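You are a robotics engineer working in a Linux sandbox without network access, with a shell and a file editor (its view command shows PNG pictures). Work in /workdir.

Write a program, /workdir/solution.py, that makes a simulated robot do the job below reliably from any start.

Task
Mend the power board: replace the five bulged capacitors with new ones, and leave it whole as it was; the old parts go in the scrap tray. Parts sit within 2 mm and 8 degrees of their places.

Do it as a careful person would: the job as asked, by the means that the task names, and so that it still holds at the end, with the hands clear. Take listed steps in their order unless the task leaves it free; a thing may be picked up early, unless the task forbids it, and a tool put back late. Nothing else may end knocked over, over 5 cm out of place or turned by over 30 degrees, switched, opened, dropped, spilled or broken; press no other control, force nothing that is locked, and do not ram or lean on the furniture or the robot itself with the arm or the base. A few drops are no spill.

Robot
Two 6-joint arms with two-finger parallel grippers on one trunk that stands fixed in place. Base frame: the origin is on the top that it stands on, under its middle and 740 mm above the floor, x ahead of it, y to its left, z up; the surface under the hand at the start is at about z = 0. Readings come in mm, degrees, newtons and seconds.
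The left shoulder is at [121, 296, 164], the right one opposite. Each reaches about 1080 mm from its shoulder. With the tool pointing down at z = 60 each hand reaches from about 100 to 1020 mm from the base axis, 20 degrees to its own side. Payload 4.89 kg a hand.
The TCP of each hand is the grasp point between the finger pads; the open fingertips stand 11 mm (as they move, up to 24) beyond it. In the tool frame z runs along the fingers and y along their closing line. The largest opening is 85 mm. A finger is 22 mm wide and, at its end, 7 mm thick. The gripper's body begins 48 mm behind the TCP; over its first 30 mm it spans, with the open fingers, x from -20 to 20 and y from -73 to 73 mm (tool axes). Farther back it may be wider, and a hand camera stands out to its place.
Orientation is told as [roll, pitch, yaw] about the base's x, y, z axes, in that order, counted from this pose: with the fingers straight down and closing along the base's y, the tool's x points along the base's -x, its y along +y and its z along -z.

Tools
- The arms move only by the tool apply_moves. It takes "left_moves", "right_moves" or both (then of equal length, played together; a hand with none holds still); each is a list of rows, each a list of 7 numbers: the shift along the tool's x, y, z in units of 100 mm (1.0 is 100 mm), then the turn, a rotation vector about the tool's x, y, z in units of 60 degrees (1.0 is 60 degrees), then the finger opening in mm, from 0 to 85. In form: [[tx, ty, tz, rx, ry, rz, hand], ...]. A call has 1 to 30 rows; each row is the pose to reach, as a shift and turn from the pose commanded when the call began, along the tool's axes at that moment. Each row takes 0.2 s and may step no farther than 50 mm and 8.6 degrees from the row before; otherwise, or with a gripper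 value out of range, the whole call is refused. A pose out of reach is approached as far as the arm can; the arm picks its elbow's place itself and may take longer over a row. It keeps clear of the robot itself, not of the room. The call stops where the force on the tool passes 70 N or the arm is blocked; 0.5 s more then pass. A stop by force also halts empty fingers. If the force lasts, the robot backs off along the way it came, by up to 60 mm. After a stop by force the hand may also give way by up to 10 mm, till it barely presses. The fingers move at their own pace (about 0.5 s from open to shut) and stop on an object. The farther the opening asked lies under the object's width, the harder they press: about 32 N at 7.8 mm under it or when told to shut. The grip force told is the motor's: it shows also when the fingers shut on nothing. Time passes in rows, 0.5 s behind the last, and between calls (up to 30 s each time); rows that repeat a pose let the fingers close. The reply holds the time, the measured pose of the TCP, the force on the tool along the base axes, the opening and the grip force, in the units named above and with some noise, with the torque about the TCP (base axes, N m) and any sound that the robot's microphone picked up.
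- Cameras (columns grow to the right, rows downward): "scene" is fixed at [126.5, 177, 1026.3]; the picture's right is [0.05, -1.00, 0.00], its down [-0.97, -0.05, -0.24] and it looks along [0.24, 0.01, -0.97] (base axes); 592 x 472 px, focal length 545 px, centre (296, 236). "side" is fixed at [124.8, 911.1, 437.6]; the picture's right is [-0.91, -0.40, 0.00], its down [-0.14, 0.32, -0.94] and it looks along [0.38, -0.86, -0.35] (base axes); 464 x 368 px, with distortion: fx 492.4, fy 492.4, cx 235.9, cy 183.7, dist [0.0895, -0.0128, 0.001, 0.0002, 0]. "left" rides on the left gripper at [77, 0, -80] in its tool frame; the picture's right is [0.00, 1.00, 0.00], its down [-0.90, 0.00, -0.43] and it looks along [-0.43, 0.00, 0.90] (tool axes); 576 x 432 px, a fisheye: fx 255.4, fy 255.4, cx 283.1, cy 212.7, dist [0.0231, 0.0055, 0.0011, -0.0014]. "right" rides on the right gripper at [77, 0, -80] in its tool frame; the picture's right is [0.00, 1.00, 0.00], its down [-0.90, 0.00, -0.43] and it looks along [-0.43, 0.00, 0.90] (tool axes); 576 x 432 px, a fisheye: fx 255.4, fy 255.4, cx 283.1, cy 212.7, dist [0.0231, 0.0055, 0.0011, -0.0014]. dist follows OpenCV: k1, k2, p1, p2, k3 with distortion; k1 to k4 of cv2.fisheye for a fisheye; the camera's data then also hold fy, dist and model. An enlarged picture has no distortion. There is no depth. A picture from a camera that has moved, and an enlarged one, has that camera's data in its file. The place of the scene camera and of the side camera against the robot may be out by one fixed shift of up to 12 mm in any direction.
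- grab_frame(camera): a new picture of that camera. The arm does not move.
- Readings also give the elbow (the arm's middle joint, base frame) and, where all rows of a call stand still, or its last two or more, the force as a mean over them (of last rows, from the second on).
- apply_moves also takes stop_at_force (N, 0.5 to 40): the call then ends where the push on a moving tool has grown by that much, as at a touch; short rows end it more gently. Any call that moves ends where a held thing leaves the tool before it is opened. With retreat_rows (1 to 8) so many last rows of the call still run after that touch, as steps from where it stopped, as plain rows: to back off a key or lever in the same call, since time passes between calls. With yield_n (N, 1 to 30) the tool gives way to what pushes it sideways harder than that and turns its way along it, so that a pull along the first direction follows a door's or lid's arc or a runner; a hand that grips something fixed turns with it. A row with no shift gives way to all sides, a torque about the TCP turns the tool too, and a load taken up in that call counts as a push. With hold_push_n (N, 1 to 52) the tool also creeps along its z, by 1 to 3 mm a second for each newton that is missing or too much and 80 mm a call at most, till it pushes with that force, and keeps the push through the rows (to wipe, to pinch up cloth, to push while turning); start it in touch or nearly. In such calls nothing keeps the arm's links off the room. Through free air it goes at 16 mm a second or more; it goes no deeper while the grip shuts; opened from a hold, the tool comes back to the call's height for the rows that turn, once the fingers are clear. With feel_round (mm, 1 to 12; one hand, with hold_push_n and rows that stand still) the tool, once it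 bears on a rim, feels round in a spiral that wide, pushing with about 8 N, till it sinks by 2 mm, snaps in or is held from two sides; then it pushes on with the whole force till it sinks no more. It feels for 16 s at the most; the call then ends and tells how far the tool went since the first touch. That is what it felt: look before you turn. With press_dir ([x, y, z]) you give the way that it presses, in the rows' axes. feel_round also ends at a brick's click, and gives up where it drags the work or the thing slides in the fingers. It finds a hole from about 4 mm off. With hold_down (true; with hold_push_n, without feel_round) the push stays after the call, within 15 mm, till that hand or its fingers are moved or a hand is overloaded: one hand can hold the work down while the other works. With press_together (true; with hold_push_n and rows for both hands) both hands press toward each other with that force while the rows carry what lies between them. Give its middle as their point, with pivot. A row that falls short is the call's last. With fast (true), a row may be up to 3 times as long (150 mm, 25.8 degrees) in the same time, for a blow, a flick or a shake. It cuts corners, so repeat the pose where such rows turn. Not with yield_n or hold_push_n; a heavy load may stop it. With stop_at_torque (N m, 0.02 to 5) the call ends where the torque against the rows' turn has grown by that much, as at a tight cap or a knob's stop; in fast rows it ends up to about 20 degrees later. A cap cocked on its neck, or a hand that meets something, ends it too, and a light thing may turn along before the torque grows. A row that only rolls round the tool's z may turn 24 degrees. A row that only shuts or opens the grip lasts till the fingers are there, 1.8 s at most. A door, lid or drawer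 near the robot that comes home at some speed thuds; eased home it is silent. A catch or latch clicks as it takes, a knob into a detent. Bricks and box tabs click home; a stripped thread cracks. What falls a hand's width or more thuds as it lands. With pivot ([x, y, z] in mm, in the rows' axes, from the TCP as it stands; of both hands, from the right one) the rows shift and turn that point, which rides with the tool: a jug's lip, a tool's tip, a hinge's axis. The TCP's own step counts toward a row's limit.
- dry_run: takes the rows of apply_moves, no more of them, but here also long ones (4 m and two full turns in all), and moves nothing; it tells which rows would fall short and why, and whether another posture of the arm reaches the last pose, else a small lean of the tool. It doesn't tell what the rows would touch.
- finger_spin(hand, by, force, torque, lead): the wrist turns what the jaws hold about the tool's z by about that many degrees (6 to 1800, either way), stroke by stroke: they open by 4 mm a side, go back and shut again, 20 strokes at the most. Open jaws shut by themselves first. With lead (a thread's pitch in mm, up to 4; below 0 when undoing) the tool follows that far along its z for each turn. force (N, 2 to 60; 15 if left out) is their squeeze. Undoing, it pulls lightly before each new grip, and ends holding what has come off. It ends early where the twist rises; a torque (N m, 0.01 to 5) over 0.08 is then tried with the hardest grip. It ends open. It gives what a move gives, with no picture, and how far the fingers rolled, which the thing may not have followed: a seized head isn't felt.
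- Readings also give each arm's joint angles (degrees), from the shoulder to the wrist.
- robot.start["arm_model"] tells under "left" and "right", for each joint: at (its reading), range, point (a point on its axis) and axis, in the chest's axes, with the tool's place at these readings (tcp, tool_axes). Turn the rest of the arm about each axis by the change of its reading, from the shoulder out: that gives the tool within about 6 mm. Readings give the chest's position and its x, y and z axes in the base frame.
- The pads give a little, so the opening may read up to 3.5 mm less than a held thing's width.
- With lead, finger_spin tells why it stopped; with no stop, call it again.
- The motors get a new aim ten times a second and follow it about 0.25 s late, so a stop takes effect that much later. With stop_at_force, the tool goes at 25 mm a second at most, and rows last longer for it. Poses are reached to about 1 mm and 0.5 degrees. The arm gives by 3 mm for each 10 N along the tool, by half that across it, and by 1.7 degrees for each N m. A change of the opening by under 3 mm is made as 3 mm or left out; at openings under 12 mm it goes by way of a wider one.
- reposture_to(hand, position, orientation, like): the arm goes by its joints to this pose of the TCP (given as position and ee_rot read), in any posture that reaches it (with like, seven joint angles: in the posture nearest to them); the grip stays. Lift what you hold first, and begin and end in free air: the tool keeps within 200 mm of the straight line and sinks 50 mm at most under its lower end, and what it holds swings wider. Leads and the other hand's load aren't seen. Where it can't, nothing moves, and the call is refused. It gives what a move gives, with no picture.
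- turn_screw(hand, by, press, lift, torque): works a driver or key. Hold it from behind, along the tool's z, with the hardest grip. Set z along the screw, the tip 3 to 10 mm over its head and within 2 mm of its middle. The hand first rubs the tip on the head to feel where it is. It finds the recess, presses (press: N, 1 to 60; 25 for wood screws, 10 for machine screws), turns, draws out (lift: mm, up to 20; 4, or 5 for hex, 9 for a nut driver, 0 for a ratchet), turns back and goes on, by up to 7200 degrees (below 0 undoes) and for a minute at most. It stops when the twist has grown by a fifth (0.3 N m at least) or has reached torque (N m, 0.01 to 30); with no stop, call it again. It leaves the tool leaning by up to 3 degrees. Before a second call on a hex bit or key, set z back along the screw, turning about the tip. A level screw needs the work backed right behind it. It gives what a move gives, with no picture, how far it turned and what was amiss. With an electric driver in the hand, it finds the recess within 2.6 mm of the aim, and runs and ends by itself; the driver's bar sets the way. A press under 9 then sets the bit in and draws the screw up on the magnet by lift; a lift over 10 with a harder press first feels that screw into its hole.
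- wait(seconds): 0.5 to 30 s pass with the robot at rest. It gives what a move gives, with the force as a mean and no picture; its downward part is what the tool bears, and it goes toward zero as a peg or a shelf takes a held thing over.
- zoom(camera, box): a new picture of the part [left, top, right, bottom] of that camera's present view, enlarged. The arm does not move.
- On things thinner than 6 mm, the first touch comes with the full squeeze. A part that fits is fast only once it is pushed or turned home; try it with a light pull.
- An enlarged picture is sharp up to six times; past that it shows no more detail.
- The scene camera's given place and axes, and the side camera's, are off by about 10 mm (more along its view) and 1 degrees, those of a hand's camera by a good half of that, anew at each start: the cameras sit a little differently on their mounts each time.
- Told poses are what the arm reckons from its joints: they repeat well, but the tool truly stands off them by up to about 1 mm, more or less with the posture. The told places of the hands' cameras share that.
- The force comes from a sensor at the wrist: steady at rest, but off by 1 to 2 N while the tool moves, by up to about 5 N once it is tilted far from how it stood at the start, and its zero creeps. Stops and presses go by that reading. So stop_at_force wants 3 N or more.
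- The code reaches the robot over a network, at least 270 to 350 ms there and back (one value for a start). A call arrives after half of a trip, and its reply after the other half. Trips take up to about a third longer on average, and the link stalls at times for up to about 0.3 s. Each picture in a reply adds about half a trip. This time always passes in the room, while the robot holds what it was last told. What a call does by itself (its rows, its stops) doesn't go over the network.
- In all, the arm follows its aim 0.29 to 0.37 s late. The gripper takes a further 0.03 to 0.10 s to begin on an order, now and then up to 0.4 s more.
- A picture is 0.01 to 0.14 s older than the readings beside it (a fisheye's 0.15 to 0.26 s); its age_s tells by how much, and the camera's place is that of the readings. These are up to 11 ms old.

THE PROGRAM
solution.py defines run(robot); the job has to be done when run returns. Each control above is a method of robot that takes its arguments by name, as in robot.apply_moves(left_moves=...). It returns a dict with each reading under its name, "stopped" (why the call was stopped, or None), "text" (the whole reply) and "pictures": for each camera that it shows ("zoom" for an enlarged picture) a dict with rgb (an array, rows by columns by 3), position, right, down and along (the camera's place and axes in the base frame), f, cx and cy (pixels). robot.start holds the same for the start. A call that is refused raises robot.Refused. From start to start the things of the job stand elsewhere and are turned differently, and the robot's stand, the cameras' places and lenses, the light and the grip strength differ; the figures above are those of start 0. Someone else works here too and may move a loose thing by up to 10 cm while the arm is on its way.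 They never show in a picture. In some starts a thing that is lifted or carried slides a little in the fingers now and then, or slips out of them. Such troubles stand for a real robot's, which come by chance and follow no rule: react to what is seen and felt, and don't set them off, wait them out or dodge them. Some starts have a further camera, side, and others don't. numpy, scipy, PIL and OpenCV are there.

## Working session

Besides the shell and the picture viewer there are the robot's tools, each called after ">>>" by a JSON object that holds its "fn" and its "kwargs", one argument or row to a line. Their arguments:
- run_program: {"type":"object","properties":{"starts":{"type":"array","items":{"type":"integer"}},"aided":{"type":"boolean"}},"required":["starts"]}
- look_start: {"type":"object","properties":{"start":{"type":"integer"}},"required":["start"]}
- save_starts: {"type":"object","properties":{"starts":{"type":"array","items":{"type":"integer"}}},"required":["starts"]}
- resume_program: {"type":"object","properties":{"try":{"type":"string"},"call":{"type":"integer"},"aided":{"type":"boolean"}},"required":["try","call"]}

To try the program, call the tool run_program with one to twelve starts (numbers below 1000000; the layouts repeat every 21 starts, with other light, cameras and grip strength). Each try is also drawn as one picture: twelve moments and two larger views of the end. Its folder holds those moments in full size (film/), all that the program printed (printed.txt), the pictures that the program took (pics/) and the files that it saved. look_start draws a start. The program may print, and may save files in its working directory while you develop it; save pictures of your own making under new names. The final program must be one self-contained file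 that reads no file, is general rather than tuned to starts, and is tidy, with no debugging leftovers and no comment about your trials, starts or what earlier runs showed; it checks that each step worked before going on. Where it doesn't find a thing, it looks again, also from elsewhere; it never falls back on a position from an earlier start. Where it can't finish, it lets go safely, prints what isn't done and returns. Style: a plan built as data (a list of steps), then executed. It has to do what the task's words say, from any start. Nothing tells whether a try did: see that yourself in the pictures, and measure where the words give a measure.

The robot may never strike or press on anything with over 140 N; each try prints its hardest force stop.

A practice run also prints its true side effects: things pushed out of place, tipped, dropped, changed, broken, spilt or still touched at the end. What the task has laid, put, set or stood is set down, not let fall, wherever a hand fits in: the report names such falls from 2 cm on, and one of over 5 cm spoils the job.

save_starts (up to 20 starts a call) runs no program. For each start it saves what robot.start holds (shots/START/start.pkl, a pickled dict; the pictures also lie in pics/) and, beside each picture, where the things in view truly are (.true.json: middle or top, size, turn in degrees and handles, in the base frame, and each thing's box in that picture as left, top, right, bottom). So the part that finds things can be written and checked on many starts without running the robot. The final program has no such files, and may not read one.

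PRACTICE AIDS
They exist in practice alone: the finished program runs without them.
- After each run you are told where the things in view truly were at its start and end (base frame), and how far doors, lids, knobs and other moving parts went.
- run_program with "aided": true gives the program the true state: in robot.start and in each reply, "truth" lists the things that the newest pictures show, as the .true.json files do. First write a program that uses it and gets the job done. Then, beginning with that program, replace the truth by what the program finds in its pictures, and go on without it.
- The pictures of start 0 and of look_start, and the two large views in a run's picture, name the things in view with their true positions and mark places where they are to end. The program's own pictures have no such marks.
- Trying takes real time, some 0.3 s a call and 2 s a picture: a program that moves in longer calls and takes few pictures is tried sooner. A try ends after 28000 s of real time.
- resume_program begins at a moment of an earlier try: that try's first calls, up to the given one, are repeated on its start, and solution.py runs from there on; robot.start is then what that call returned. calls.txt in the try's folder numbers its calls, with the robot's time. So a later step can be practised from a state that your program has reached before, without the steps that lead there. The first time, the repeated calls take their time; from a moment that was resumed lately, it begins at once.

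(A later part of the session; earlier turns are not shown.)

>>> {"fn": "run_program", "kwargs": {
  "starts": [7,9,17,19],
  "aided": true
}}

```text
start 7: the program crashed; ended at 500 s after 320 calls; force stops 0; side effects: none; picture: runs/011_start7/film.png
truly, at the start (base frame, mm): new capacitor middle [454.0, 188.0, 19.0], turned -6.0 degrees; new capacitor middle [187.0, 202.0, 15.0], turned -19.0 degrees; new capacitor middle [409.0, 374.0, 11.0], turned 128.0 degrees; new capacitor middle [259.0, 325.0, 15.0], turned -118.0 degrees; new capacitor middle [324.0, 351.0, 15.0], turned 165.0 degrees; bulged capacitor middle [382.0, 58.0, 35.0], turned -90.0 degrees; bulged capacitor middle [322.0, 58.0, 35.0], turned -90.0 degrees; bulged capacitor middle [390.0, -2.0, 30.0], turned -90.0 degrees; bulged capacitor middle [342.0, -2.0, 30.0], turned -90.0 degrees; bulged capacitor middle [312.0, -48.0, 30.0], turned -90.0 degrees; scrap top [350.0, -186.0, 8.0], turned -90.0 degrees; recap leaflet middle [619.0, -60.0, 133.0], turned -91.0 degrees; power board middle [350.0, 36.0, 37.0], turned -90.0 degrees; scrap tray middle [350.0, -186.0, 17.0], turned -90.0 degrees; recap kit mat middle [350.0, 36.0, 6.0], turned -90.0 degrees; microfibre cloth middle [335.0, 512.0, 15.0], its own corners [[419.0, 480.0, 9.0], [357.0, 535.0, 1.0], [215.0, 560.0, 1.0], [357.0, 409.0, 1.0]], 26% lying open
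truly, at the end (base frame, mm): new capacitor middle [382.0, 58.0, 35.0], turned -90.0 degrees; new capacitor middle [290.0, 324.0, 22.0], turned -159.0 degrees; new capacitor middle [409.0, 374.0, 11.0], turned 128.0 degrees; new capacitor middle [259.0, 325.0, 15.0], turned 138.0 degrees; new capacitor middle [324.0, 351.0, 15.0], turned -154.0 degrees; bulged capacitor middle [301.0, -143.0, 23.0], turned 90.0 degrees; bulged capacitor middle [353.0, -158.0, 23.0], turned 179.0 degrees; bulged capacitor middle [299.0, -190.0, 19.0], turned -120.0 degrees; bulged capacitor middle [393.0, -188.0, 19.0], turned -121.0 degrees; bulged capacitor middle [348.0, -208.0, 19.0], turned 180.0 degrees; scrap top [350.0, -185.0, 8.0], turned -90.0 degrees; power board middle [350.0, 36.0, 37.0], turned -90.0 degrees; recap kit mat middle [350.0, 36.0, 6.0], turned -90.0 degrees; recap leaflet middle [619.0, -60.0, 133.0], turned -91.0 degrees; scrap tray middle [350.0, -185.0, 17.0], turned -90.0 degrees
put the old C2 in the tray: the part slipped out of the fingers
put the old C2 in the tray: the part slipped out of the fingers
fit a new C1: the part slipped out of the fingers
solution.py:194: RuntimeWarning: invalid value encountered in cast
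  aside = np.hypot(self.gap[tuple(np.moveaxis(nearest.round().astype(int), -1, 0))], norm(cell - nearest, axis=-1))
END clock 499.8 cpu 48 calls 320 pics 81
Traceback (most recent call last):
  File "solution.py", line 1506, in run
    try: _run(_Rob(robot))
         ~~~~^^^^^^^^^^^^^
  File "solution.py", line 1440, in run
    step(job, *arguments)
    ~~~~^^^^^^^^^^^^^^^^^
  File "solution.py", line 1371, in fit
    self.take([(part, 0) for part in right] + [(part, 20) for part in blocking])
    ~~~~~~~~~^^^^^^^^^^^^^^^^^^^^^^^^^^^^^^^^^^^^^^^^^^^^^^^^^^^^^^^^^^^^^^^^^^^
  File "solution.py", line 1217, in take
    way = self.way_to(backed_off(grasp, self.HOVER))
  File "solution.py", line 963, in way_to
    return self.arm.route(end, self.solids(), self.hub)
           ~~~~~~~~~~~~~~^^^^^^^^^^^^^^^^^^^^^^^^^^^^^^
  File "solution.py", line 413, in route
    if self.room(fine, solids).min() >= max(needed, -5):
       ~~~~~~~~~^^^^^^^^^^^^^^
  File "solution.py", line 372, in room
    room = np.minimum(self.body_room(T, opening, solids), self.finger_room(T, opening, solids))
                      ~~~~~~~~~~~~~~^^^^^^^^^^^^^^^^^^^^
  File "solution.py", line 362, in body_room
    return (distance(solids, centres) - np.concatenate([hand[:, 3], radii + 10])).min(-1)
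            ~~~~~~~~^^^^^^^^^^^^^^^^^
  File "solution.py", line 202, in distance
    nearest = np.minimum(nearest, solid.distance(points))
                                  ~~~~~~~~~~~~~~^^^^^^^^
  File "solution.py", line 194, in distance
    aside = np.hypot(self.gap[tuple(np.moveaxis(nearest.round().astype(int), -1, 0))], norm(cell - nearest, axis=-1))
                     ~~~~~~~~^^^^^^^^^^^^^^^^^^^^^^^^^^^^^^^^^^^^^^^^^^^^^^^^^^^^^^^^
IndexError: index -9223372036854775808 is out of bounds for axis 0 with size 86

start 9: the program ran to its end; ended at 1534 s after 1004 calls; force stops 0; side effects: none; picture: runs/011_start9/film.png
truly, at the start (base frame, mm): new capacitor middle [452.0, 142.0, 19.0], turned 83.0 degrees; new capacitor middle [179.0, 321.0, 15.0], turned -59.0 degrees; new capacitor middle [190.0, 196.0, 11.0], turned 72.0 degrees; new capacitor middle [218.0, 320.0, 15.0], turned -38.0 degrees; new capacitor middle [310.0, 298.0, 22.0], turned -89.0 degrees; bulged capacitor middle [382.0, 58.0, 35.0], turned -90.0 degrees; bulged capacitor middle [322.0, 58.0, 35.0], turned -90.0 degrees; bulged capacitor middle [390.0, -2.0, 30.0], turned -90.0 degrees; bulged capacitor middle [342.0, -2.0, 30.0], turned -90.0 degrees; bulged capacitor middle [312.0, -48.0, 30.0], turned -90.0 degrees; scrap top [350.0, -186.0, 8.0], turned -90.0 degrees; recap leaflet middle [639.0, 60.0, 133.0], turned -90.0 degrees; microfibre cloth middle [335.0, 512.0, 15.0], its own corners [[419.0, 480.0, 9.0], [357.0, 535.0, 1.0], [215.0, 560.0, 1.0], [357.0, 409.0, 1.0]], 26% lying open; power board middle [350.0, 36.0, 37.0], turned -90.0 degrees; recap kit mat middle [350.0, 36.0, 6.0], turned -90.0 degrees; scrap tray middle [350.0, -186.0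, 17.0], turned -90.0 degrees
truly, at the end (base frame, mm): new capacitor middle [383.0, 59.0, 35.0], turned -90.0 degrees; new capacitor middle [323.0, 59.0, 35.0], turned -90.0 degrees; new capacitor middle [392.0, -2.0, 30.0], turned -90.0 degrees; new capacitor middle [240.0, 323.0, 15.0], turned -30.0 degrees; new capacitor middle [344.0, -2.0, 32.0], turned -90.0 degrees; bulged capacitor middle [363.0, -210.0, 23.0], turned -150.0 degrees; bulged capacitor middle [307.0, -212.0, 23.0], turned -119.0 degrees; bulged capacitor middle [299.0, -165.0, 19.0], turned 179.0 degrees; bulged capacitor middle [396.0, -176.0, 19.0], turned -61.0 degrees; bulged capacitor middle [351.0, -165.0, 19.0], turned 180.0 degrees; scrap top [350.0, -186.0, 8.0], turned -90.0 degrees; microfibre cloth middle [335.0, 512.0, 15.0], its own corners [[419.0, 480.0, 9.0], [357.0, 535.0, 1.0], [215.0, 560.0, 1.0], [357.0, 409.0, 1.0]], 26% lying open; power board middle [351.0, 36.0, 37.0], turned -90.0 degrees; recap kit mat middle [351.0, 36.0, 6.0], turned -90.0 degrees
find the new parts: the arm was held up on its way
find the new parts: the arm was held up on its way
fit a new C1: a part is not where it was
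fit a new C1: the part did not snap in
fit a new C2: the part did not snap in
fit a new C2: the part did not snap in
fit a new C2: the part did not snap in
fit a new C3: the part did not snap in
fit a new C3: the part did not snap in
fit a new C3: the part did not snap in
fit a new C4: the part did not snap in
fit a new C4: the part did not snap in
fit a new C5: the part does not come to stand
fit a new C5: the part does not come to stand
fit a new C5: the part does not come to stand
fit a new C5: the part does not come to stand
Not done: fit a new C5
END clock 1533.8 cpu 91 calls 1004 pics 223

start 17: the program ran to its end; ended at 1259 s after 843 calls; force stops 0; side effects: none; picture: runs/011_start17/film.png
truly, at the start (base frame, mm): new capacitor middle [464.0, 148.0, 19.0], turned -23.0 degrees; new capacitor middle [419.0, 284.0, 15.0], turned 167.0 degrees; new capacitor middle [198.0, 192.0, 11.0], turned 169.0 degrees; new capacitor middle [358.0, 136.0, 15.0], turned 102.0 degrees; new capacitor middle [283.0, 279.0, 11.0], turned 22.0 degrees; bulged capacitor middle [382.0, -42.0, 35.0], turned -90.0 degrees; bulged capacitor middle [322.0, -42.0, 35.0], turned -90.0 degrees; bulged capacitor middle [390.0, -102.0, 30.0], turned -90.0 degrees; bulged capacitor middle [342.0, -102.0, 30.0], turned -90.0 degrees; bulged capacitor middle [312.0, -148.0, 30.0], turned -90.0 degrees; scrap top [350.0, -286.0, 8.0], turned -90.0 degrees; recap leaflet middle [623.0, 1.0, 133.0], turned -91.0 degrees; scrap tray middle [350.0, -286.0, 17.0], turned -90.0 degrees; power board middle [350.0, -64.0, 37.0], turned -90.0 degrees; recap kit mat middle [350.0, -64.0, 6.0], turned -90.0 degrees; microfibre cloth middle [335.0, 412.0, 15.0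], its own corners [[419.0, 380.0, 9.0], [357.0, 435.0, 1.0], [215.0, 460.0, 1.0], [357.0, 309.0, 1.0]], 26% lying open
truly, at the end (base frame, mm): new capacitor middle [382.0, -41.0, 35.0], turned -90.0 degrees; new capacitor middle [322.0, -41.0, 35.0], turned -90.0 degrees; new capacitor middle [342.0, -102.0, 30.0], turned -90.0 degrees; new capacitor middle [390.0, -102.0, 30.0], turned -90.0 degrees; new capacitor middle [242.0, 225.0, 15.0], turned 30.0 degrees; bulged capacitor middle [338.0, -248.0, 23.0], turned 1.0 degrees; bulged capacitor middle [348.0, -322.0, 23.0], turned 180.0 degrees; bulged capacitor middle [396.0, -305.0, 19.0], turned 89.0 degrees; bulged capacitor middle [372.0, -274.0, 19.0], turned -60.0 degrees; bulged capacitor middle [315.0, -285.0, 19.0], turned -150.0 degrees; scrap top [350.0, -286.0, 8.0], turned -90.0 degrees; microfibre cloth middle [335.0, 412.0, 15.0], its own corners [[419.0, 380.0, 9.0], [357.0, 435.0, 1.0], [215.0, 460.0, 1.0], [357.0, 309.0, 1.0]], 26% lying open; power board middle [350.0, -64.0, 37.0], turned -90.0 degrees; recap kit mat middle [350.0, -64.0, 6.0], turned -90.0 degrees; recap leaflet middle [623.0, 1.0, 133.0], turned -91.0 degrees
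fit a new C1: the part did not snap in
fit a new C2: the part slipped out of the fingers
fit a new C2: the part did not snap in
fit a new C4: the part did not snap in
fit a new C5: the part does not come to stand
fit a new C5: the part does not come to stand
fit a new C5: the part does not come to stand
fit a new C5: the part does not come to stand
Not done: fit a new C5
END clock 1258.7 cpu 81 calls 843 pics 182

start 19: the program ran to its end; ended at 577 s after 325 calls; force stops 0; side effects: none; picture: runs/011_start19/film.png
truly, at the start (base frame, mm): new capacitor middle [398.0, 200.0, 19.0], turned 48.0 degrees; new capacitor middle [265.0, 158.0, 19.0], turned 125.0 degrees; new capacitor middle [513.0, 235.0, 11.0], turned -110.0 degrees; new capacitor middle [223.0, 190.0, 15.0], turned 55.0 degrees; new capacitor middle [249.0, 242.0, 15.0], turned 70.0 degrees; bulged capacitor middle [382.0, 8.0, 35.0], turned -90.0 degrees; bulged capacitor middle [322.0, 8.0, 35.0], turned -90.0 degrees; bulged capacitor middle [390.0, -52.0, 30.0], turned -90.0 degrees; bulged capacitor middle [342.0, -52.0, 30.0], turned -90.0 degrees; bulged capacitor middle [312.0, -98.0, 30.0], turned -90.0 degrees; scrap top [350.0, -236.0, 8.0], turned -90.0 degrees; recap leaflet middle [622.0, -49.0, 133.0], turned -93.0 degrees; scrap tray middle [350.0, -236.0, 17.0], turned -90.0 degrees; power board middle [350.0, -14.0, 37.0], turned -90.0 degrees; recap kit mat middle [350.0, -14.0, 6.0], turned -90.0 degrees
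truly, at the end (base frame, mm): new capacitor middle [322.0, 8.0, 35.0], turned -90.0 degrees; new capacitor middle [382.0, 8.0, 35.0], turned -90.0 degrees; new capacitor middle [342.0, -52.0, 30.0], turned -90.0 degrees; new capacitor middle [312.0, -98.0, 30.0], turned -90.0 degrees; new capacitor middle [390.0, -52.0, 30.0], turned -90.0 degrees; bulged capacitor middle [303.0, -273.0, 23.0], turned -179.0 degrees; bulged capacitor middle [399.0, -233.0, 23.0], turned 0.0 degrees; bulged capacitor middle [360.0, -211.0, 19.0], turned -7.0 degrees; bulged capacitor middle [338.0, -245.0, 19.0], turned -119.0 degrees; bulged capacitor middle [298.0, -223.0, 19.0], turned -120.0 degrees; scrap top [350.0, -236.0, 8.0], turned -90.0 degrees; power board middle [350.0, -14.0, 37.0], turned -90.0 degrees; recap kit mat middle [350.0, -14.0, 6.0], turned -90.0 degrees; recap leaflet middle [622.0, -49.0, 133.0], turned -93.0 degrees; scrap tray middle [350.0, -236.0, 17.0], turned -90.0 degrees
END clock 576.8 cpu 35 calls 325 pics 70
```

```bash
cd /workdir && cat w/build.sh && wc -l src/*.py w/dev.py && cat src/a_base.py src/b_arm.py
```

```text
#!/bin/sh
cd /workdir; cat src/*.py w/dev.py $1 > solution.py; python3 -m pyflakes solution.py 2>/dev/null; python3 -c "import solution"
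  248 src/a_base.py
  223 src/b_arm.py
   87 src/c_view.py
  127 src/d_find.py
  237 src/e_parts.py
  188 src/f_bench.py
  337 src/g_job.py
   60 w/dev.py
 1507 total
"""Replace the five bulged capacitors of a power board.

One hand does the work with its own camera while the other arm waits aside. The old parts are
pulled and laid in the tray. Each new part is stood on a holder of the mat, taken again from
above, measured in the fingers, turned stripe to white mark and pressed in till it snaps.
Lengths are in mm and angles in degrees; a pose is a 4 x 4 matrix in the base frame.
"""
from contextlib import suppress
from dataclasses import dataclass, replace
from functools import cached_property
from itertools import product

import cv2
import numpy as np
from numpy.linalg import inv, norm
from scipy import ndimage
from scipy.optimize import least_squares
from scipy.spatial.transform import Rotation


# ---------------------------------------------------------------- the kit

@dataclass(frozen=True)
class Size:
    name: str
    radius: float
    length: float


@dataclass(frozen=True)
class Socket:
    name: str
    x: float
    y: float
    size: Size
    stripe: float       # the bearing of its white mark


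LARGE, SMALL = Size("large", 15.0, 40.0), Size("small", 11.0, 30.0)
PIN_LENGTH, PIN_SPAN = 5.5, 10.0

# The board's frame: origin on the table under its middle, x away from the transformer.
SOCKETS = (Socket("C1", -22, 32, LARGE, 180), Socket("C2", -22, -28, LARGE, 180), Socket("C3", 38, 40, SMALL, -90),
           Socket("C4", 38, -8, SMALL, -90), Socket("C5", 84, -38, SMALL, -90))
PCB_TOP = 18.0
BOARD_PLATE = (240, 148)
BOARD_BOXES = (((-120, -74, 0), (120, 74, 8)), ((-114, -68, 0), (114, 68, PCB_TOP)),
               ((-100, -22, 0), (-70, 50, 70)), ((-109, -6, 0), (-61, 34, 63)),      # transformer
               ((82, 10, 0), (108, 58, 50)), ((-103, -54, 0), (-73, -42, 30)),       # heat sink, terminal
               ((3, -62, 0), (46, -42, 21.5)), ((78, -11, 0), (91, -1, 21.5)))       # resistors
MAT, MAT_TOP = (640, 280), 4.0
HOLDER_SIDE, HOLDER_HOLE, HOLDER_TOP = 38.0, 15.0, 11.0
TRAY, TRAY_FLOOR, TRAY_RIM = (140, 190), 8.0, 29.0
LEAFLET_WIDTH, LEAFLET_LENGTH, LEAFLET_SLOPE = 420.0, 306.0, 60.0


class Trouble(Exception):
    """A step did not work out as planned; it may be tried again."""


class OutOfReach(Trouble):
    """The arm has no clear way to where it is needed."""


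# ---------------------------------------------------------------- geometry

X, Y, UP = np.eye(3)
TOOL_DOWN = np.diag([-1.0, 1.0, -1.0])


def unit(v):
    v = np.asarray(v, float)
    return v / (norm(v, axis=-1, keepdims=True) + 1e-12)


def dot(a, b):
    return np.sum(a * b, axis=-1)


def wrap(degrees):
    return (degrees + 180) % 360 - 180


def heading(degrees):
    a = np.radians(degrees)
    return np.stack([np.cos(a), np.sin(a), 0 * a], -1)


def bearing(v):
    return np.degrees(np.arctan2(v[..., 1], v[..., 0]))


def between(a, b):
    return np.degrees(np.arccos(np.clip(dot(unit(a), unit(b)), -1, 1)))


def pose(position=(0, 0, 0), axes=np.eye(3)):
    position = np.asarray(position, float)
    T = np.zeros(np.broadcast_shapes(position.shape[:-1], axes.shape[:-2]) + (4, 4))
    T[..., :3, :3], T[..., :3, 3], T[..., 3, 3] = axes, position, 1
    return T


def turned(rotvec):
    """The pose that turns by a rotation vector in degrees (or by each of many)."""
    rotvec = np.radians(rotvec)
    axes = Rotation.from_rotvec(rotvec.reshape(-1, 3)).as_matrix()
    return pose(axes=axes.reshape(rotvec.shape[:-1] + (3, 3)))


def turn(axis, degrees):
    return turned(unit(axis) * np.asarray(degrees, float)[..., None])


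def twist(six):
    six = np.asarray(six, float)
    return pose(six[..., :3]) @ turned(six[..., 3:])


def untwist(T):
    rotvec = Rotation.from_matrix(T[..., :3, :3]).as_rotvec()
    return np.concatenate([T[..., :3, 3], np.degrees(rotvec)], -1)


def frame(position, z, near_y):
    """The pose with this z axis whose y axis is nearest to near_y."""
    z = unit(z)
    x = unit(np.cross(near_y, z))
    return pose(position, np.stack(np.broadcast_arrays(x, np.cross(z, x), z), -1))


def flat(x, y, yaw, z=0.0):
    return pose((x, y, z)) @ turn(UP, yaw)


def place_of(T):
    return T[..., :3, 3]


def carry(T, points):
    """Points given in the frame T, in its parent frame. Many poses give a set of points each."""
    points = np.asarray(points, float) @ np.swapaxes(T[..., :3, :3], -1, -2)
    return points + (place_of(T) if T.ndim == 2 else place_of(T)[..., None, :])


def grid(x0, x1, y0, y1, z, step):
    x, y = np.meshgrid(np.arange(x0, x1 + step / 2, step), np.arange(y0, y1 + step / 2, step))
    return np.stack([x, y, np.full(x.shape, z)], -1)


def combinations(*values):
    return np.array(list(product(*values)), float).T


# ---------------------------------------------------------------- solids

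class Box:
    def __init__(self, at, low, high):
        low, high = np.array(low, float), np.array(high, float)
        at = at @ pose((low + high) / 2)
        self.centre, self.inward, self.half = place_of(at), inv(at), (high - low) / 2

    def outside(self, local):
        return np.abs(local) - self.half

    def distance(self, points):
        out = self.outside(carry(self.inward, points))
        return norm(np.maximum(out, 0), axis=-1) + np.minimum(out.max(-1), 0)


class Cylinder(Box):
    def __init__(self, at, radius, low, high):
        super().__init__(at, (-radius, -radius, low), (radius, radius, high))

    def outside(self, local):
        return np.stack([np.hypot(local[..., 0], local[..., 1]), np.abs(local[..., 2])], -1) - self.half[1:]


def slab(at, size, top):
    return Box(at, (-size[0] / 2, -size[1] / 2, -10), (size[0] / 2, size[1] / 2, top))


class Heap:
    """Something shapeless that covers some points of a level grid, up to a height."""

    def __init__(self, points, covered, top):
        steps = np.array([points[1, 0], points[0, 1]]) - points[0, 0]
        self.corner, self.step, self.axes, self.top = points[0, 0], norm(steps[0]), unit(steps), top
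        self.gap = ndimage.distance_transform_edt(~covered) if covered.any() else np.full(covered.shape, np.inf)

    def distance(self, points):
        cell = (points - self.corner) @ self.axes.T / self.step
        nearest = np.clip(cell, 0, np.array(self.gap.shape) - 1)
        aside = np.hypot(self.gap[tuple(np.moveaxis(nearest.round().astype(int), -1, 0))], norm(cell - nearest, axis=-1))
        return np.hypot(aside * self.step, np.maximum(points[..., 2] - self.top, 0))


def distance(solids, points, table=True):
    """From each point to the nearest of the solids or the table."""
    nearest = points[..., 2] + (0 if table else np.inf)
    for solid in solids:
        nearest = np.minimum(nearest, solid.distance(points))
    return nearest


@dataclass(eq=False)
class Part:
    """A capacitor. Its frame: origin in the can's middle, z toward its top, x toward the stripe."""
    size: Size
    old: bool
    at: np.ndarray
    score: float = 0.0

    @property
    def colour(self):
        return "old" if self.old else "new"

    @property
    def centre(self):
        return place_of(self.at)

    @property
    def axis(self):
        return self.at[:3, 2]

    @property
    def tilt(self):
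        return between(self.axis, UP)

    @property
    def lowest(self):
        """The lowest point of the can."""
        downhill = unit(self.axis * self.axis[2] - UP)
        return self.centre - np.sign(self.axis[2]) * self.axis * self.size.length / 2 + downhill * self.size.radius

    def moved(self, T):
        return replace(self, at=T @ self.at)

    def solids(self):
        half = self.size.length / 2
        return [Cylinder(self.at, self.size.radius, -half, half),
                Cylinder(self.at, PIN_SPAN / 2 + 1, -half - PIN_LENGTH, 0)]

    def hull(self):
        ring, half = heading(np.arange(0, 360, 30)), self.size.length / 2
        rings = [ring * self.size.radius + UP * z for z in (-half, 0, half)]
        return carry(self.at, np.vstack(rings + [ring[::3] * PIN_SPAN / 2 - UP * (half + PIN_LENGTH)]))


# ---------------------------------------------------------------- the arm

PAD_HALF_WIDTH, PAD_LENGTH, OPEN = 11.0, 37.5, 85.0


def fingertip(opening):
    """How far the fingertips stand beyond the TCP; they swing on links of 57.5 mm."""
    return np.sqrt(57.5 ** 2 - (opening / 2 - 5.7) ** 2) - 33


def finger_balls(opening):
    """Balls (x, y, z, radius) in the tool frame that outline both finger pads."""
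    tip = fingertip(opening)
    return np.array([(x, side * (opening / 2 + y), tip - back, 0.5)
                     for side in (-1, 1) for x in (-10.5, -5, 0, 5, 10.5) for y in (0.5, 7)
                     for back in ((0.5, 5, 11, 18, 27, 37) if abs(x) != 5 else (0.5,))])


def hand_balls(opening):
    """The same for the fingers' links, the gripper's body and its camera."""
    tip, half = fingertip(opening), opening / 2
    balls = []
    for side, x in product((-1, 1), (-1, 1)):
        balls += [(3 * x, side * (half + 8), tip - 20, 5), (4 * x, side * (half + 10), tip - 30, 7),
                  (8 * x, side * (half + 8), tip - 45, 9), (4 * x, side * (half + 24), tip - 50, 9),
                  (4 * x, side * (half / 2 + 44), tip - 72, 11), (10 * x, side * (half / 2 + 10), tip - 70, 12),
                  (4 * x, side * 60, -78, 12), (6 * x, side * 22, -68, 18)]
    for side in (-1, 1):
        balls += [(81, side * 13, -92, 21), (-44, side * 12, -98, 16), (-44, side * 12, -118, 16)]
    balls += [(55, 0, -108, 14)] + [(0, 0, z, 43) for z in (-108, -135, -165, -200)]
    return np.array(balls, float)


class Arm:
    """Kinematics and motion of one arm. It keeps track of the pose that was last commanded."""

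    def __init__(self, robot, name):
        self.robot, self.name, self.side = robot, name, 1 if name == "right" else -1
        model = robot.start["arm_model"][name]
        points, lift_axis = np.array(model["point"]), np.array(model["axis"][1])
        self.base = points[0] + robot.start["chest position"]
        self.upper = norm(np.cross(points[3] - points[2], lift_axis))
        self.fore = norm(np.cross(points[4] - points[3], lift_axis))
        self.offset = abs((points[6] - points[0]) @ lift_axis)
        self.wrist = abs((points[6] - points[5]) @ model["axis"][5])
        self.hand = abs((model["tcp"] - points[5]) @ model["axis"][6])
        limits = np.delete(np.array(model["range"], float), 2, 0) + (4, -4)
        limits[2, 0], limits[4] = 16, (22, 158)     # clear of the stretched and the folded-wrist postures
        self.limits = limits
        self.reply = robot.start
        self.at = self.aim = self.read_pose()
        self.opening, self.readings = OPEN, 4
        self.lens = robot.start["pictures"][name]
        self.told_mount = inv(self.at) @ camera_pose(self.lens)
        self.mount_error = np.zeros(6)
        self.held = None        # the part in the fingers, in the tool frame
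        self.grip_width, self.heard = 0.0, ""

    def read(self, what):
        return self.reply[f"{self.name}_{what}"]

    def read_pose(self):
        axes = Rotation.from_euler("xyz", self.read("ee_rot"), degrees=True).as_matrix()
        return pose(self.read("position"), axes @ TOOL_DOWN)

    @property
    def mount(self):
        return self.told_mount @ twist(self.mount_error)

    def solve(self, T):
        """Joint angles (NaN out of reach) for tool poses, and balls that outline the arm there."""
        z = T[..., :3, 2]
        last = place_of(T) - self.hand * z
        out = last - self.base
        with np.errstate(invalid="ignore"):
            swing = bearing(out) - np.degrees(np.arcsin(self.side * self.offset / norm(out[..., :2], axis=-1)))
            ahead, across = heading(swing), heading(swing + 90)
            link = unit(np.cross(z, across))
            wrist = last - self.wrist * link
            far, high = dot(wrist - self.base, ahead), (wrist - self.base)[..., 2]
            bend = np.arccos((far ** 2 + high ** 2 - self.upper ** 2 - self.fore ** 2) / (2 * self.upper * self.fore))
            lift = np.arctan2(far, high) - np.arctan2(self.fore * np.sin(bend), self.upper + self.fore * np.cos(bend))
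            joints = np.degrees(np.stack([
                self.side * np.radians(wrap(swing)), lift, bend,
                lift + bend - np.arctan2(-link[..., 2], dot(link, ahead)), np.arccos(self.side * dot(z, across)),
                self.side * np.arctan2(dot(link, T[..., :3, 1]), -dot(link, T[..., :3, 0]))], -1))
        inward = self.side * self.offset * across
        elbow = self.base + self.upper * (np.sin(lift)[..., None] * ahead + np.cos(lift)[..., None] * UP)
        balls = [(last, 50), (last - 30 * z, 50), ((last + wrist) / 2, 48), (wrist - 30 * link, 50)]
        balls += [(wrist - k * inward, 50) for k in (0, 0.4, 0.8, 1.2)]
        balls += [(elbow + k * (wrist - inward - elbow), 52) for k in np.linspace(0, 0.88, 8)]
        balls += [(self.base + inward + k * (elbow - self.base), 72) for k in np.linspace(0, 1, 6)]
        return joints, np.stack([centre for centre, _ in balls], -2), np.array([radius for _, radius in balls])

    def joints(self, T):
        return self.solve(T)[0]

    def reaches(self, T):
        joints = self.joints(T)
        return np.all((joints > self.limits[:, 0]) & (joints < self.limits[:, 1]), -1)

    def effort(self, T, start=None):
        """About how many rows it takes to get to each pose, with a surcharge for a stretched arm."""
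        joints = self.joints(T)
        change = np.abs(joints - self.joints(self.aim if start is None else start))
        return norm(change[..., 3:], axis=-1) / 8 + np.maximum(0, 35 - joints[..., 2]) / 3

    def body_room(self, T, opening, solids):
        """The least gap between the solids and the hand (without its pads) or arm, at each pose."""
        hand = hand_balls(opening)
        _, centres, radii = self.solve(T)
        centres = np.concatenate([carry(T, hand[:, :3]), centres], -2)
        return (distance(solids, centres) - np.concatenate([hand[:, 3], radii + 10])).min(-1)

    @staticmethod
    def finger_room(T, opening, solids):
        balls = finger_balls(opening)
        return (distance(solids, carry(T, balls[:, :3])) - balls[:, 3]).min(-1)

    def room(self, T, solids):
        """The least gap round the whole arm as it is now, with what it holds."""
        opening = self.grip_width if self.held else self.opening
        room = np.minimum(self.body_room(T, opening, solids), self.finger_room(T, opening, solids))
        if self.held:
            room = np.minimum(room, distance(solids, carry(T, self.held.hull())).min(-1))
        return np.where(self.reaches(T), room, -np.inf)

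    def line(self, start, end, step=45.0):
        """Poses, a row apart, on the straight way; the last joint turns the way its range allows."""
        roll = self.joints(np.stack([start, end]))[:, 5]
        count = max(1, int(np.ceil(norm(place_of(end) - place_of(start)) / step)))
        while count < 200:
            share = np.linspace(0, 1, count + 1)
            mixed = start + share[:, None, None] * (end - start)
            poses = frame(place_of(mixed), mixed[:, :3, 2], Y)
            missing = self.side * (roll[0] + share * (roll[1] - roll[0]) - self.joints(poses)[:, 5])
            if np.isnan(missing).any():
                break
            poses = poses @ turn(UP, missing)
            widest = norm(untwist(inv(poses[:-1]) @ poses[1:])[:, 3:], axis=1).max()
            if widest <= 8.2:
                return list(poses[1:])
            count = int(np.ceil(count * widest / 8.2))
        raise OutOfReach("no straight way between two poses")

    def route(self, end, solids, hub):
        """The lowest clear way to a pose: straight, over the top, or by way of the hub; else None."""
        start = self.aim
        needed = min(12.0, self.room(np.stack([start, end]), solids).min() - 1)
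        top = max(start[2, 3], end[2, 3])
        ways = [[]] + [[pose(UP * (top + lift - T[2, 3])) @ T for T in (start, end)] for lift in (0, 25, 50, 90, 140)]
        for height in (130, 200, 280):
            over = pose((*hub[:2], height), TOOL_DOWN)
            rolls = self.joints(np.stack([start, end, over]))[:, 5]
            via = [over @ turn(UP, self.side * (roll - rolls[2])) for roll in np.nan_to_num(rolls[:2])]
            ways += [via, [pose(UP * 50) @ start, *via, pose(UP * 50) @ end]]
        for via in ways:
            stops = [start, *via, end]
            try:
                legs = [self.line(a, b) for a, b in zip(stops, stops[1:]) if not np.allclose(a, b, atol=1e-3)]
                fine = np.array([T for a, b in zip(stops, stops[1:]) for T in self.line(a, b, 8)])
            except OutOfReach:
                continue
            if self.room(fine, solids).min() >= max(needed, -5):
                return [T for leg in legs for T in leg + leg[-1:]] or [end]
        return None

    def rows(self, poses):
        steps = untwist(inv(self.aim) @ np.array(poses))
        for before, rotvec in zip(steps[:-1, 3:], steps[1:, 3:]):       # a turn may go on past 180 degrees
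            if norm(rotvec - before) > 180:
                rotvec -= 360 * unit(rotvec)
        steps /= (100, 100, 100, 60, 60, 60)
        return {f"{self.name}_moves": [[*map(float, step), float(self.opening)] for step in steps]}

    def allows(self, poses):
        """Whether the robot itself finds these poses in reach, one after the other."""
        try:
            return "short" not in self.robot.dry_run(**self.rows(poses[::-1][::len(poses) // 30 + 1][::-1]))["text"]
        except self.robot.Refused:
            return False

    def play(self, poses, free=True, **options):
        """Run through the poses. Returns why the arm stopped early, or None."""
        poses, self.heard = list(poses), ""
        for first in range(0, len(poses), 30):
            chunk = poses[first:first + 30]
            self.reply = self.robot.apply_moves(**self.rows(chunk), **options)
            self.heard += " ".join(line for line in self.reply["text"].splitlines() if "heard" in line)
            self.aim, self.at = chunk[-1], self.read_pose()
            lag = untwist(inv(self.aim) @ self.at)
            if self.reply["stopped"] or "hold_push_n" in options or (free and norm(lag[:3]) > 2.5):
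                self.readings = 0
                self.aim = self.at if norm(lag[3:]) > 1.5 else self.aim @ pose(lag[:3])
            elif free:
                self.readings = min(self.readings + 1, 6)
                self.aim = self.aim @ twist(np.concatenate([lag[:3] / self.readings, lag[3:] / 12]))
            if self.held and self.read("gripper_width") < 2 * self.held.size.radius - 8:
                self.held = None
                raise Trouble("the part slipped out of the fingers")
            if self.reply["stopped"]:
                return self.reply["stopped"]
        return None

    def set_fingers(self, opening, free=False):
        self.opening = opening
        self.play([self.aim] * 2, free)

    def snap(self, target=None, radius=None):
        """A picture by the hand's camera: whole, or enlarged to show a ball round the target."""
        if target is None:
            picture = self.robot.grab_frame(camera=self.name)["pictures"][self.name]
        else:
            eye = View(self.lens, self.at @ self.mount)
            height, width = self.lens["rgb"].shape[:2]
            half = np.clip(self.lens["f"] * np.arctan(radius / norm(target - eye.position)), 44, height / 2)
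            u, v = np.clip(eye.project(target), half, (width - half, height - half))
            box = [int(round(edge)) for edge in (u - half, v - half, u + half, v + half)]
            picture = self.robot.zoom(camera=self.name, box=box)["pictures"]["zoom"]
        self.at = camera_pose(picture) @ inv(self.told_mount)       # the arm may have settled since its last reply
        return View(picture, camera_pose(picture) @ twist(self.mount_error))
```

```bash
cd /workdir && cat src/c_view.py src/d_find.py
```

```text
# ---------------------------------------------------------------- pictures

# Lowest and highest hue, and least saturation.
COLOURS = {"mat": (195, 214, 0.45), "new": (215, 255, 0.33), "old": (9, 30, 0.3), "pcb": (16, 44, 0.2),
           "green": (110, 185, 0.17), "red": (-20, 9, 0.45), "yellow": (42, 58, 0.6)}


def ramp(values, middle, width):
    return np.clip((values - middle) / width + 0.5, 0, 1)


def blurred(image, sigma):
    return cv2.GaussianBlur(image, (0, 0), sigma)


def camera_pose(picture):
    axes = np.stack([picture["right"], picture["down"], picture["along"]], 1)
    return pose(picture["position"], Rotation.from_matrix(axes).as_matrix())


class View:
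    """A picture with the pose of its camera."""

    def __init__(self, picture, at=None):
        self.picture, self.rgb = picture, np.asarray(picture["rgb"], np.float32)
        self.told = camera_pose(picture)
        self.at = self.told if at is None else at
        self.focal = np.array([picture["f"], picture.get("fy", picture["f"])])
        self.middle = np.array([picture["cx"], picture["cy"]]) - 0.5
        self.fisheye = picture["dist"] if picture.get("model") == "fisheye" else None
        self.of_grip = False        # the part in it lies between the pads, which blur its sides

    @property
    def position(self):
        return place_of(self.at)

    @cached_property
    def colours(self):
        """For each colour, a map of how well each pixel shows it (0 to 1)."""
        hue, saturation, value = cv2.split(cv2.cvtColor(blurred(self.rgb, 0.8), cv2.COLOR_RGB2HSV))
        hue, value = (hue + 40) % 360 - 40, value / np.float32(np.percentile(value, 70) + 1)
        maps = {name: ramp(hue, low, 4) * ramp(hue, high, -4) * ramp(saturation, least, 0.12) * ramp(value, 0.1, 0.1)
                for name, (low, high, least) in COLOURS.items()}
        maps["white"] = ramp(saturation, 0.22, -0.1) * ramp(value, 0.5, 0.2)
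        maps["dark"] = ramp(saturation, 0.36, -0.16) * ramp(value, 0.55, -0.2)
        maps["ground"] = maps["mat"] + maps["green"]
        return maps

    @cached_property
    def shades(self):
        """The picture on a scale on which an edge is as strong in shadow as in light."""
        return np.log(blurred(self.rgb, 0.9) + np.float32(20))

    def project(self, points, at=None):
        at = self.at if at is None else at
        local = (points - place_of(at)) @ at[:3, :3]
        if self.fisheye is None:
            return local[..., :2] / np.maximum(local[..., 2:], 1) * self.focal + self.middle
        off = norm(local[..., :2], axis=-1, keepdims=True) + 1e-9
        angle = np.arctan2(off, local[..., 2:])
        bent = angle * (1 + sum(k * angle ** (2 * i + 2) for i, k in enumerate(self.fisheye)))
        return local[..., :2] / off * bent * self.focal + self.middle

    def sample(self, points, image=None, outside=0.0):
        """The picture's values (or those of a map made from it) at a 2D array of points."""
        pixels = self.project(points).astype(np.float32)
        return cv2.remap(self.rgb if image is None else image, pixels, None, cv2.INTER_LINEAR,
                         borderMode=cv2.BORDER_CONSTANT, borderValue=(outside,) * 4)

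    def shows(self, points, margin=2):
        pixels = self.project(points)
        return np.all((pixels >= margin) & (pixels < np.array(self.rgb.shape[1::-1]) - 1 - margin), -1)

    def slide(self, point, height):
        """The point moved along its line of sight to this height."""
        ray = point - self.position
        return self.position + ray * ((height - self.position[2]) / ray[..., 2:])


    def scale(self, point):
        """About how many pixels a millimetre spans at the point."""
        return norm(self.project(point + np.eye(3)) - self.project(point)) / np.sqrt(2)

    def blot(self, image, points):
        """Clears what lies behind these points from a map."""
        cv2.fillConvexPoly(image, cv2.convexHull(self.project(points).round().astype(np.int32)), 0)


# ---------------------------------------------------------------- finding the board, tray, holders and leaflet

def climb(score, seeds, spread, rounds, keep=20, tries=30):
    """Improves the best of the seed poses by ever smaller random steps. Returns poses and scores, best first."""
    random = np.random.default_rng(0)
    poses = seeds[np.argsort(-score(seeds))[:keep]]
    for k in range(rounds):
        steps = random.normal(size=(len(poses), tries, 6)) * spread * 0.82 ** k
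        steps[:, 0] = 0
        tried = poses[:, None] @ twist(steps)
        scores = score(tried.reshape(-1, 4, 4)).reshape(len(poses), tries)
        poses = tried[np.arange(len(poses)), scores.argmax(1)]
    order = np.argsort(-scores.max(1))
    return poses[order], scores.max(1)[order]


def patch(x0, x1, y0, y1, z, step):
    return grid(x0, x1, y0, y1, z, step).reshape(-1, 3)


def border(size, z, margins, count=6):
    """Points round a rectangle, at these margins outside it."""
    along = np.linspace(-0.85, 0.85, count)
    square = np.array([corner for s in (-1, 1) for a in along for corner in ((s, a), (a, s))])
    return np.array([(*xy, z) for margin in margins for xy in square * (np.array(size) / 2 + margin)])


# How each thing looks: points in its frame, the colour that shows there, and a weight (below 0: it must not).
BOARD_LOOK = ((patch(-55, 105, -60, 60, PCB_TOP, 20), "pcb", 1), (border(BOARD_PLATE, 8, (3, 9)), "mat", 1),
              (border(BOARD_PLATE, 8, (-3, -9)), "ground", -1), (patch(86, 104, 14, 54, 42, 9), "dark", 0.3),
              (patch(-97, -73, -18, 46, 70, 8), "pcb", -0.5), (patch(-101, -75, -52, -44, 29, 8), "green", 0.2))
MAT_LOOK = ((border(MAT, MAT_TOP, (-3, -10, -30), 12), "mat", 1), (border(MAT, MAT_TOP, (3, 10, 30), 12), "mat", -1))
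TRAY_LOOK = ((border(TRAY, TRAY_RIM, (-3, -9, -30)), "red", 1), (border(TRAY, TRAY_RIM, (3, 9, 20)), "red", -1))
HOLDER_LOOK = ((border((HOLDER_SIDE,) * 2, HOLDER_TOP, (-1, -3, -8), 4), "dark", 1),
               (border((HOLDER_SIDE,) * 2, HOLDER_TOP - 3, (2, 5), 4), "dark", -1),
               (patch(-2, 2, -2, 2, HOLDER_TOP - 3, 2), "mat", 0.5))
LEAFLET_FACE = turn(X, LEAFLET_SLOPE) @ pose((0, LEAFLET_LENGTH / 2, 0))
LEAFLET_LOOK = ((carry(LEAFLET_FACE, border((LEAFLET_WIDTH, LEAFLET_LENGTH), 0, (-3, -9, -25), 10)), "white", 1),
                (patch(-205, 205, -12, -2, 0, 10), "ground", 1), (patch(-205, 205, 2, 12, 0, 10), "ground", -1),
                (carry(turn(X, LEAFLET_SLOPE), [(s * x, y, 0) for s in (-1, 1) for x in (213, 220, 230)
                                                for y in (3, 15, 30)]), "ground", 0.5))


def locate(view, look, around, reach, swing=180.0):
    """Poses on the table, within reach and swing of a guess, where the picture shows a thing; best first."""
    def score(poses):
        total = sum(weight * view.sample(carry(poses, points), view.colours[colour]).mean(-1)
                    for points, colour, weight in look)
        return total / sum(max(weight, 0) for *_, weight in look)

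    scatter = np.random.default_rng(0).uniform(-1, 1, (int(400 + reach ** 2 / 40), 6))
    seeds = around @ twist(scatter * (reach, reach, 0, 0, 0, swing))
    step = min(reach / 2, 20)
    return climb(score, seeds, (step, step, 0, 0, 0, min(swing / 2, 14)), 20, keep=12)


def screw(x, y):
    return np.hypot(x, y) < 3.0


def terminal(x, y):
    return np.hypot(np.minimum(abs(x), abs(abs(x) - 9)), y) < 2.4


def plus(x, y):
    return (np.minimum(abs(x), abs(y)) < 0.5) & (np.maximum(abs(x), abs(y)) < 2.7)


def footprint(size):
    """The drawing of an empty socket, with its white mark toward x."""
    def drawing(x, y):
        ring, hole = np.hypot(x, y) - size.radius - 5, np.hypot(abs(x) - PIN_SPAN / 2, y)
        return np.where(hole < 2.25, 0.5 * (hole > 1), (ring < 0) & ((ring > -0.6) | (x > PIN_SPAN / 2)))
    return drawing


# The fine marks of the board: place, drawing (light on dark) and half the drawing's sides.
BOARD_MARKS = ([((x, y, 19.7), screw, (4, 4)) for x in (-108, 108) for y in (-62, 62)]
               + [((-88, -48, 29.1), terminal, (13, 4))]
               + [((s.x, s.y, PCB_TOP) - heading(s.stripe) * (s.size.radius + 8.5), plus, (4, 4)) for s in SOCKETS])


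def vertex(before, peak, after):
    return (before - after) / (2 * np.minimum(before - 2 * peak + after, -1e-9))


def match(view, at, drawing, half, reach, step=0.2):
    """Where a drawing lies in the plane of a pose, and how well it fits there."""
    def sheet(margin):
        return grid(-half[0] - margin, half[0] + margin, -half[1] - margin, half[1] + margin, 0, step)

    wanted = blurred(drawing(sheet(0)[..., 0], sheet(0)[..., 1]).astype(np.float32), 1)
    fits = cv2.matchTemplate(view.sample(carry(at, sheet(reach))).min(-1), wanted, cv2.TM_CCOEFF_NORMED)
    row, column = np.unravel_index(fits.argmax(), fits.shape)
    if not (0 < row < len(fits) - 1 and 0 < column < len(fits) - 1):
        return place_of(at), 0.0
    peak = np.array([column + vertex(*fits[row, column - 1:column + 2]), row + vertex(*fits[row - 1:row + 2, column])])
    return carry(at, (*(peak * step - reach), 0)), fits[row, column]


def sight_marks(view, board, reach):
    """The board's marks that the picture shows, each with its pixel."""
    found = [(place, *match(view, board @ pose(place), drawing, half, reach)) for place, drawing, half in BOARD_MARKS]
    return [(view, place, view.project(point)) for place, point, fit in found if fit > 0.65]


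def adjust(views, rough, mount_error, mount_doubt):
    """The board's pose and the error of the camera's mount that explain where its marks are seen."""
    boards, found = [locate(view, BOARD_LOOK, rough, 30, 6)[0][0] for view in views], np.zeros(12)
    doubt = np.array([50, 50, 1, 0.1, 0.1, 20] + [8 * mount_doubt] * 3 + [mount_doubt] * 3)

    def misfit(x):
        at, error = rough @ twist(x[:6]), twist(mount_error + x[6:])
        pixels = [view.project(carry(at, place), view.told @ error) - pixel for view, place, pixel in sightings]
        return np.concatenate(pixels + [0.4 * x / doubt])

    for reach in (16, 4, 1.6):
        sightings = [s for view, at in zip(views, boards) for s in sight_marks(view, at, reach)]
        found = least_squares(misfit, found, x_scale=doubt, loss="soft_l1", f_scale=0.4).x
        for view in views:
            view.at = view.told @ twist(mount_error + found[6:])
        boards = [rough @ twist(found[:6])] * len(views)
    if np.sum(norm(misfit(found)[:-12].reshape(-1, 2), axis=1) < 1.5) < 3.5 * len(views):
        raise Trouble("too few of the board's marks are seen")
    return boards[0], mount_error + found[6:]
```

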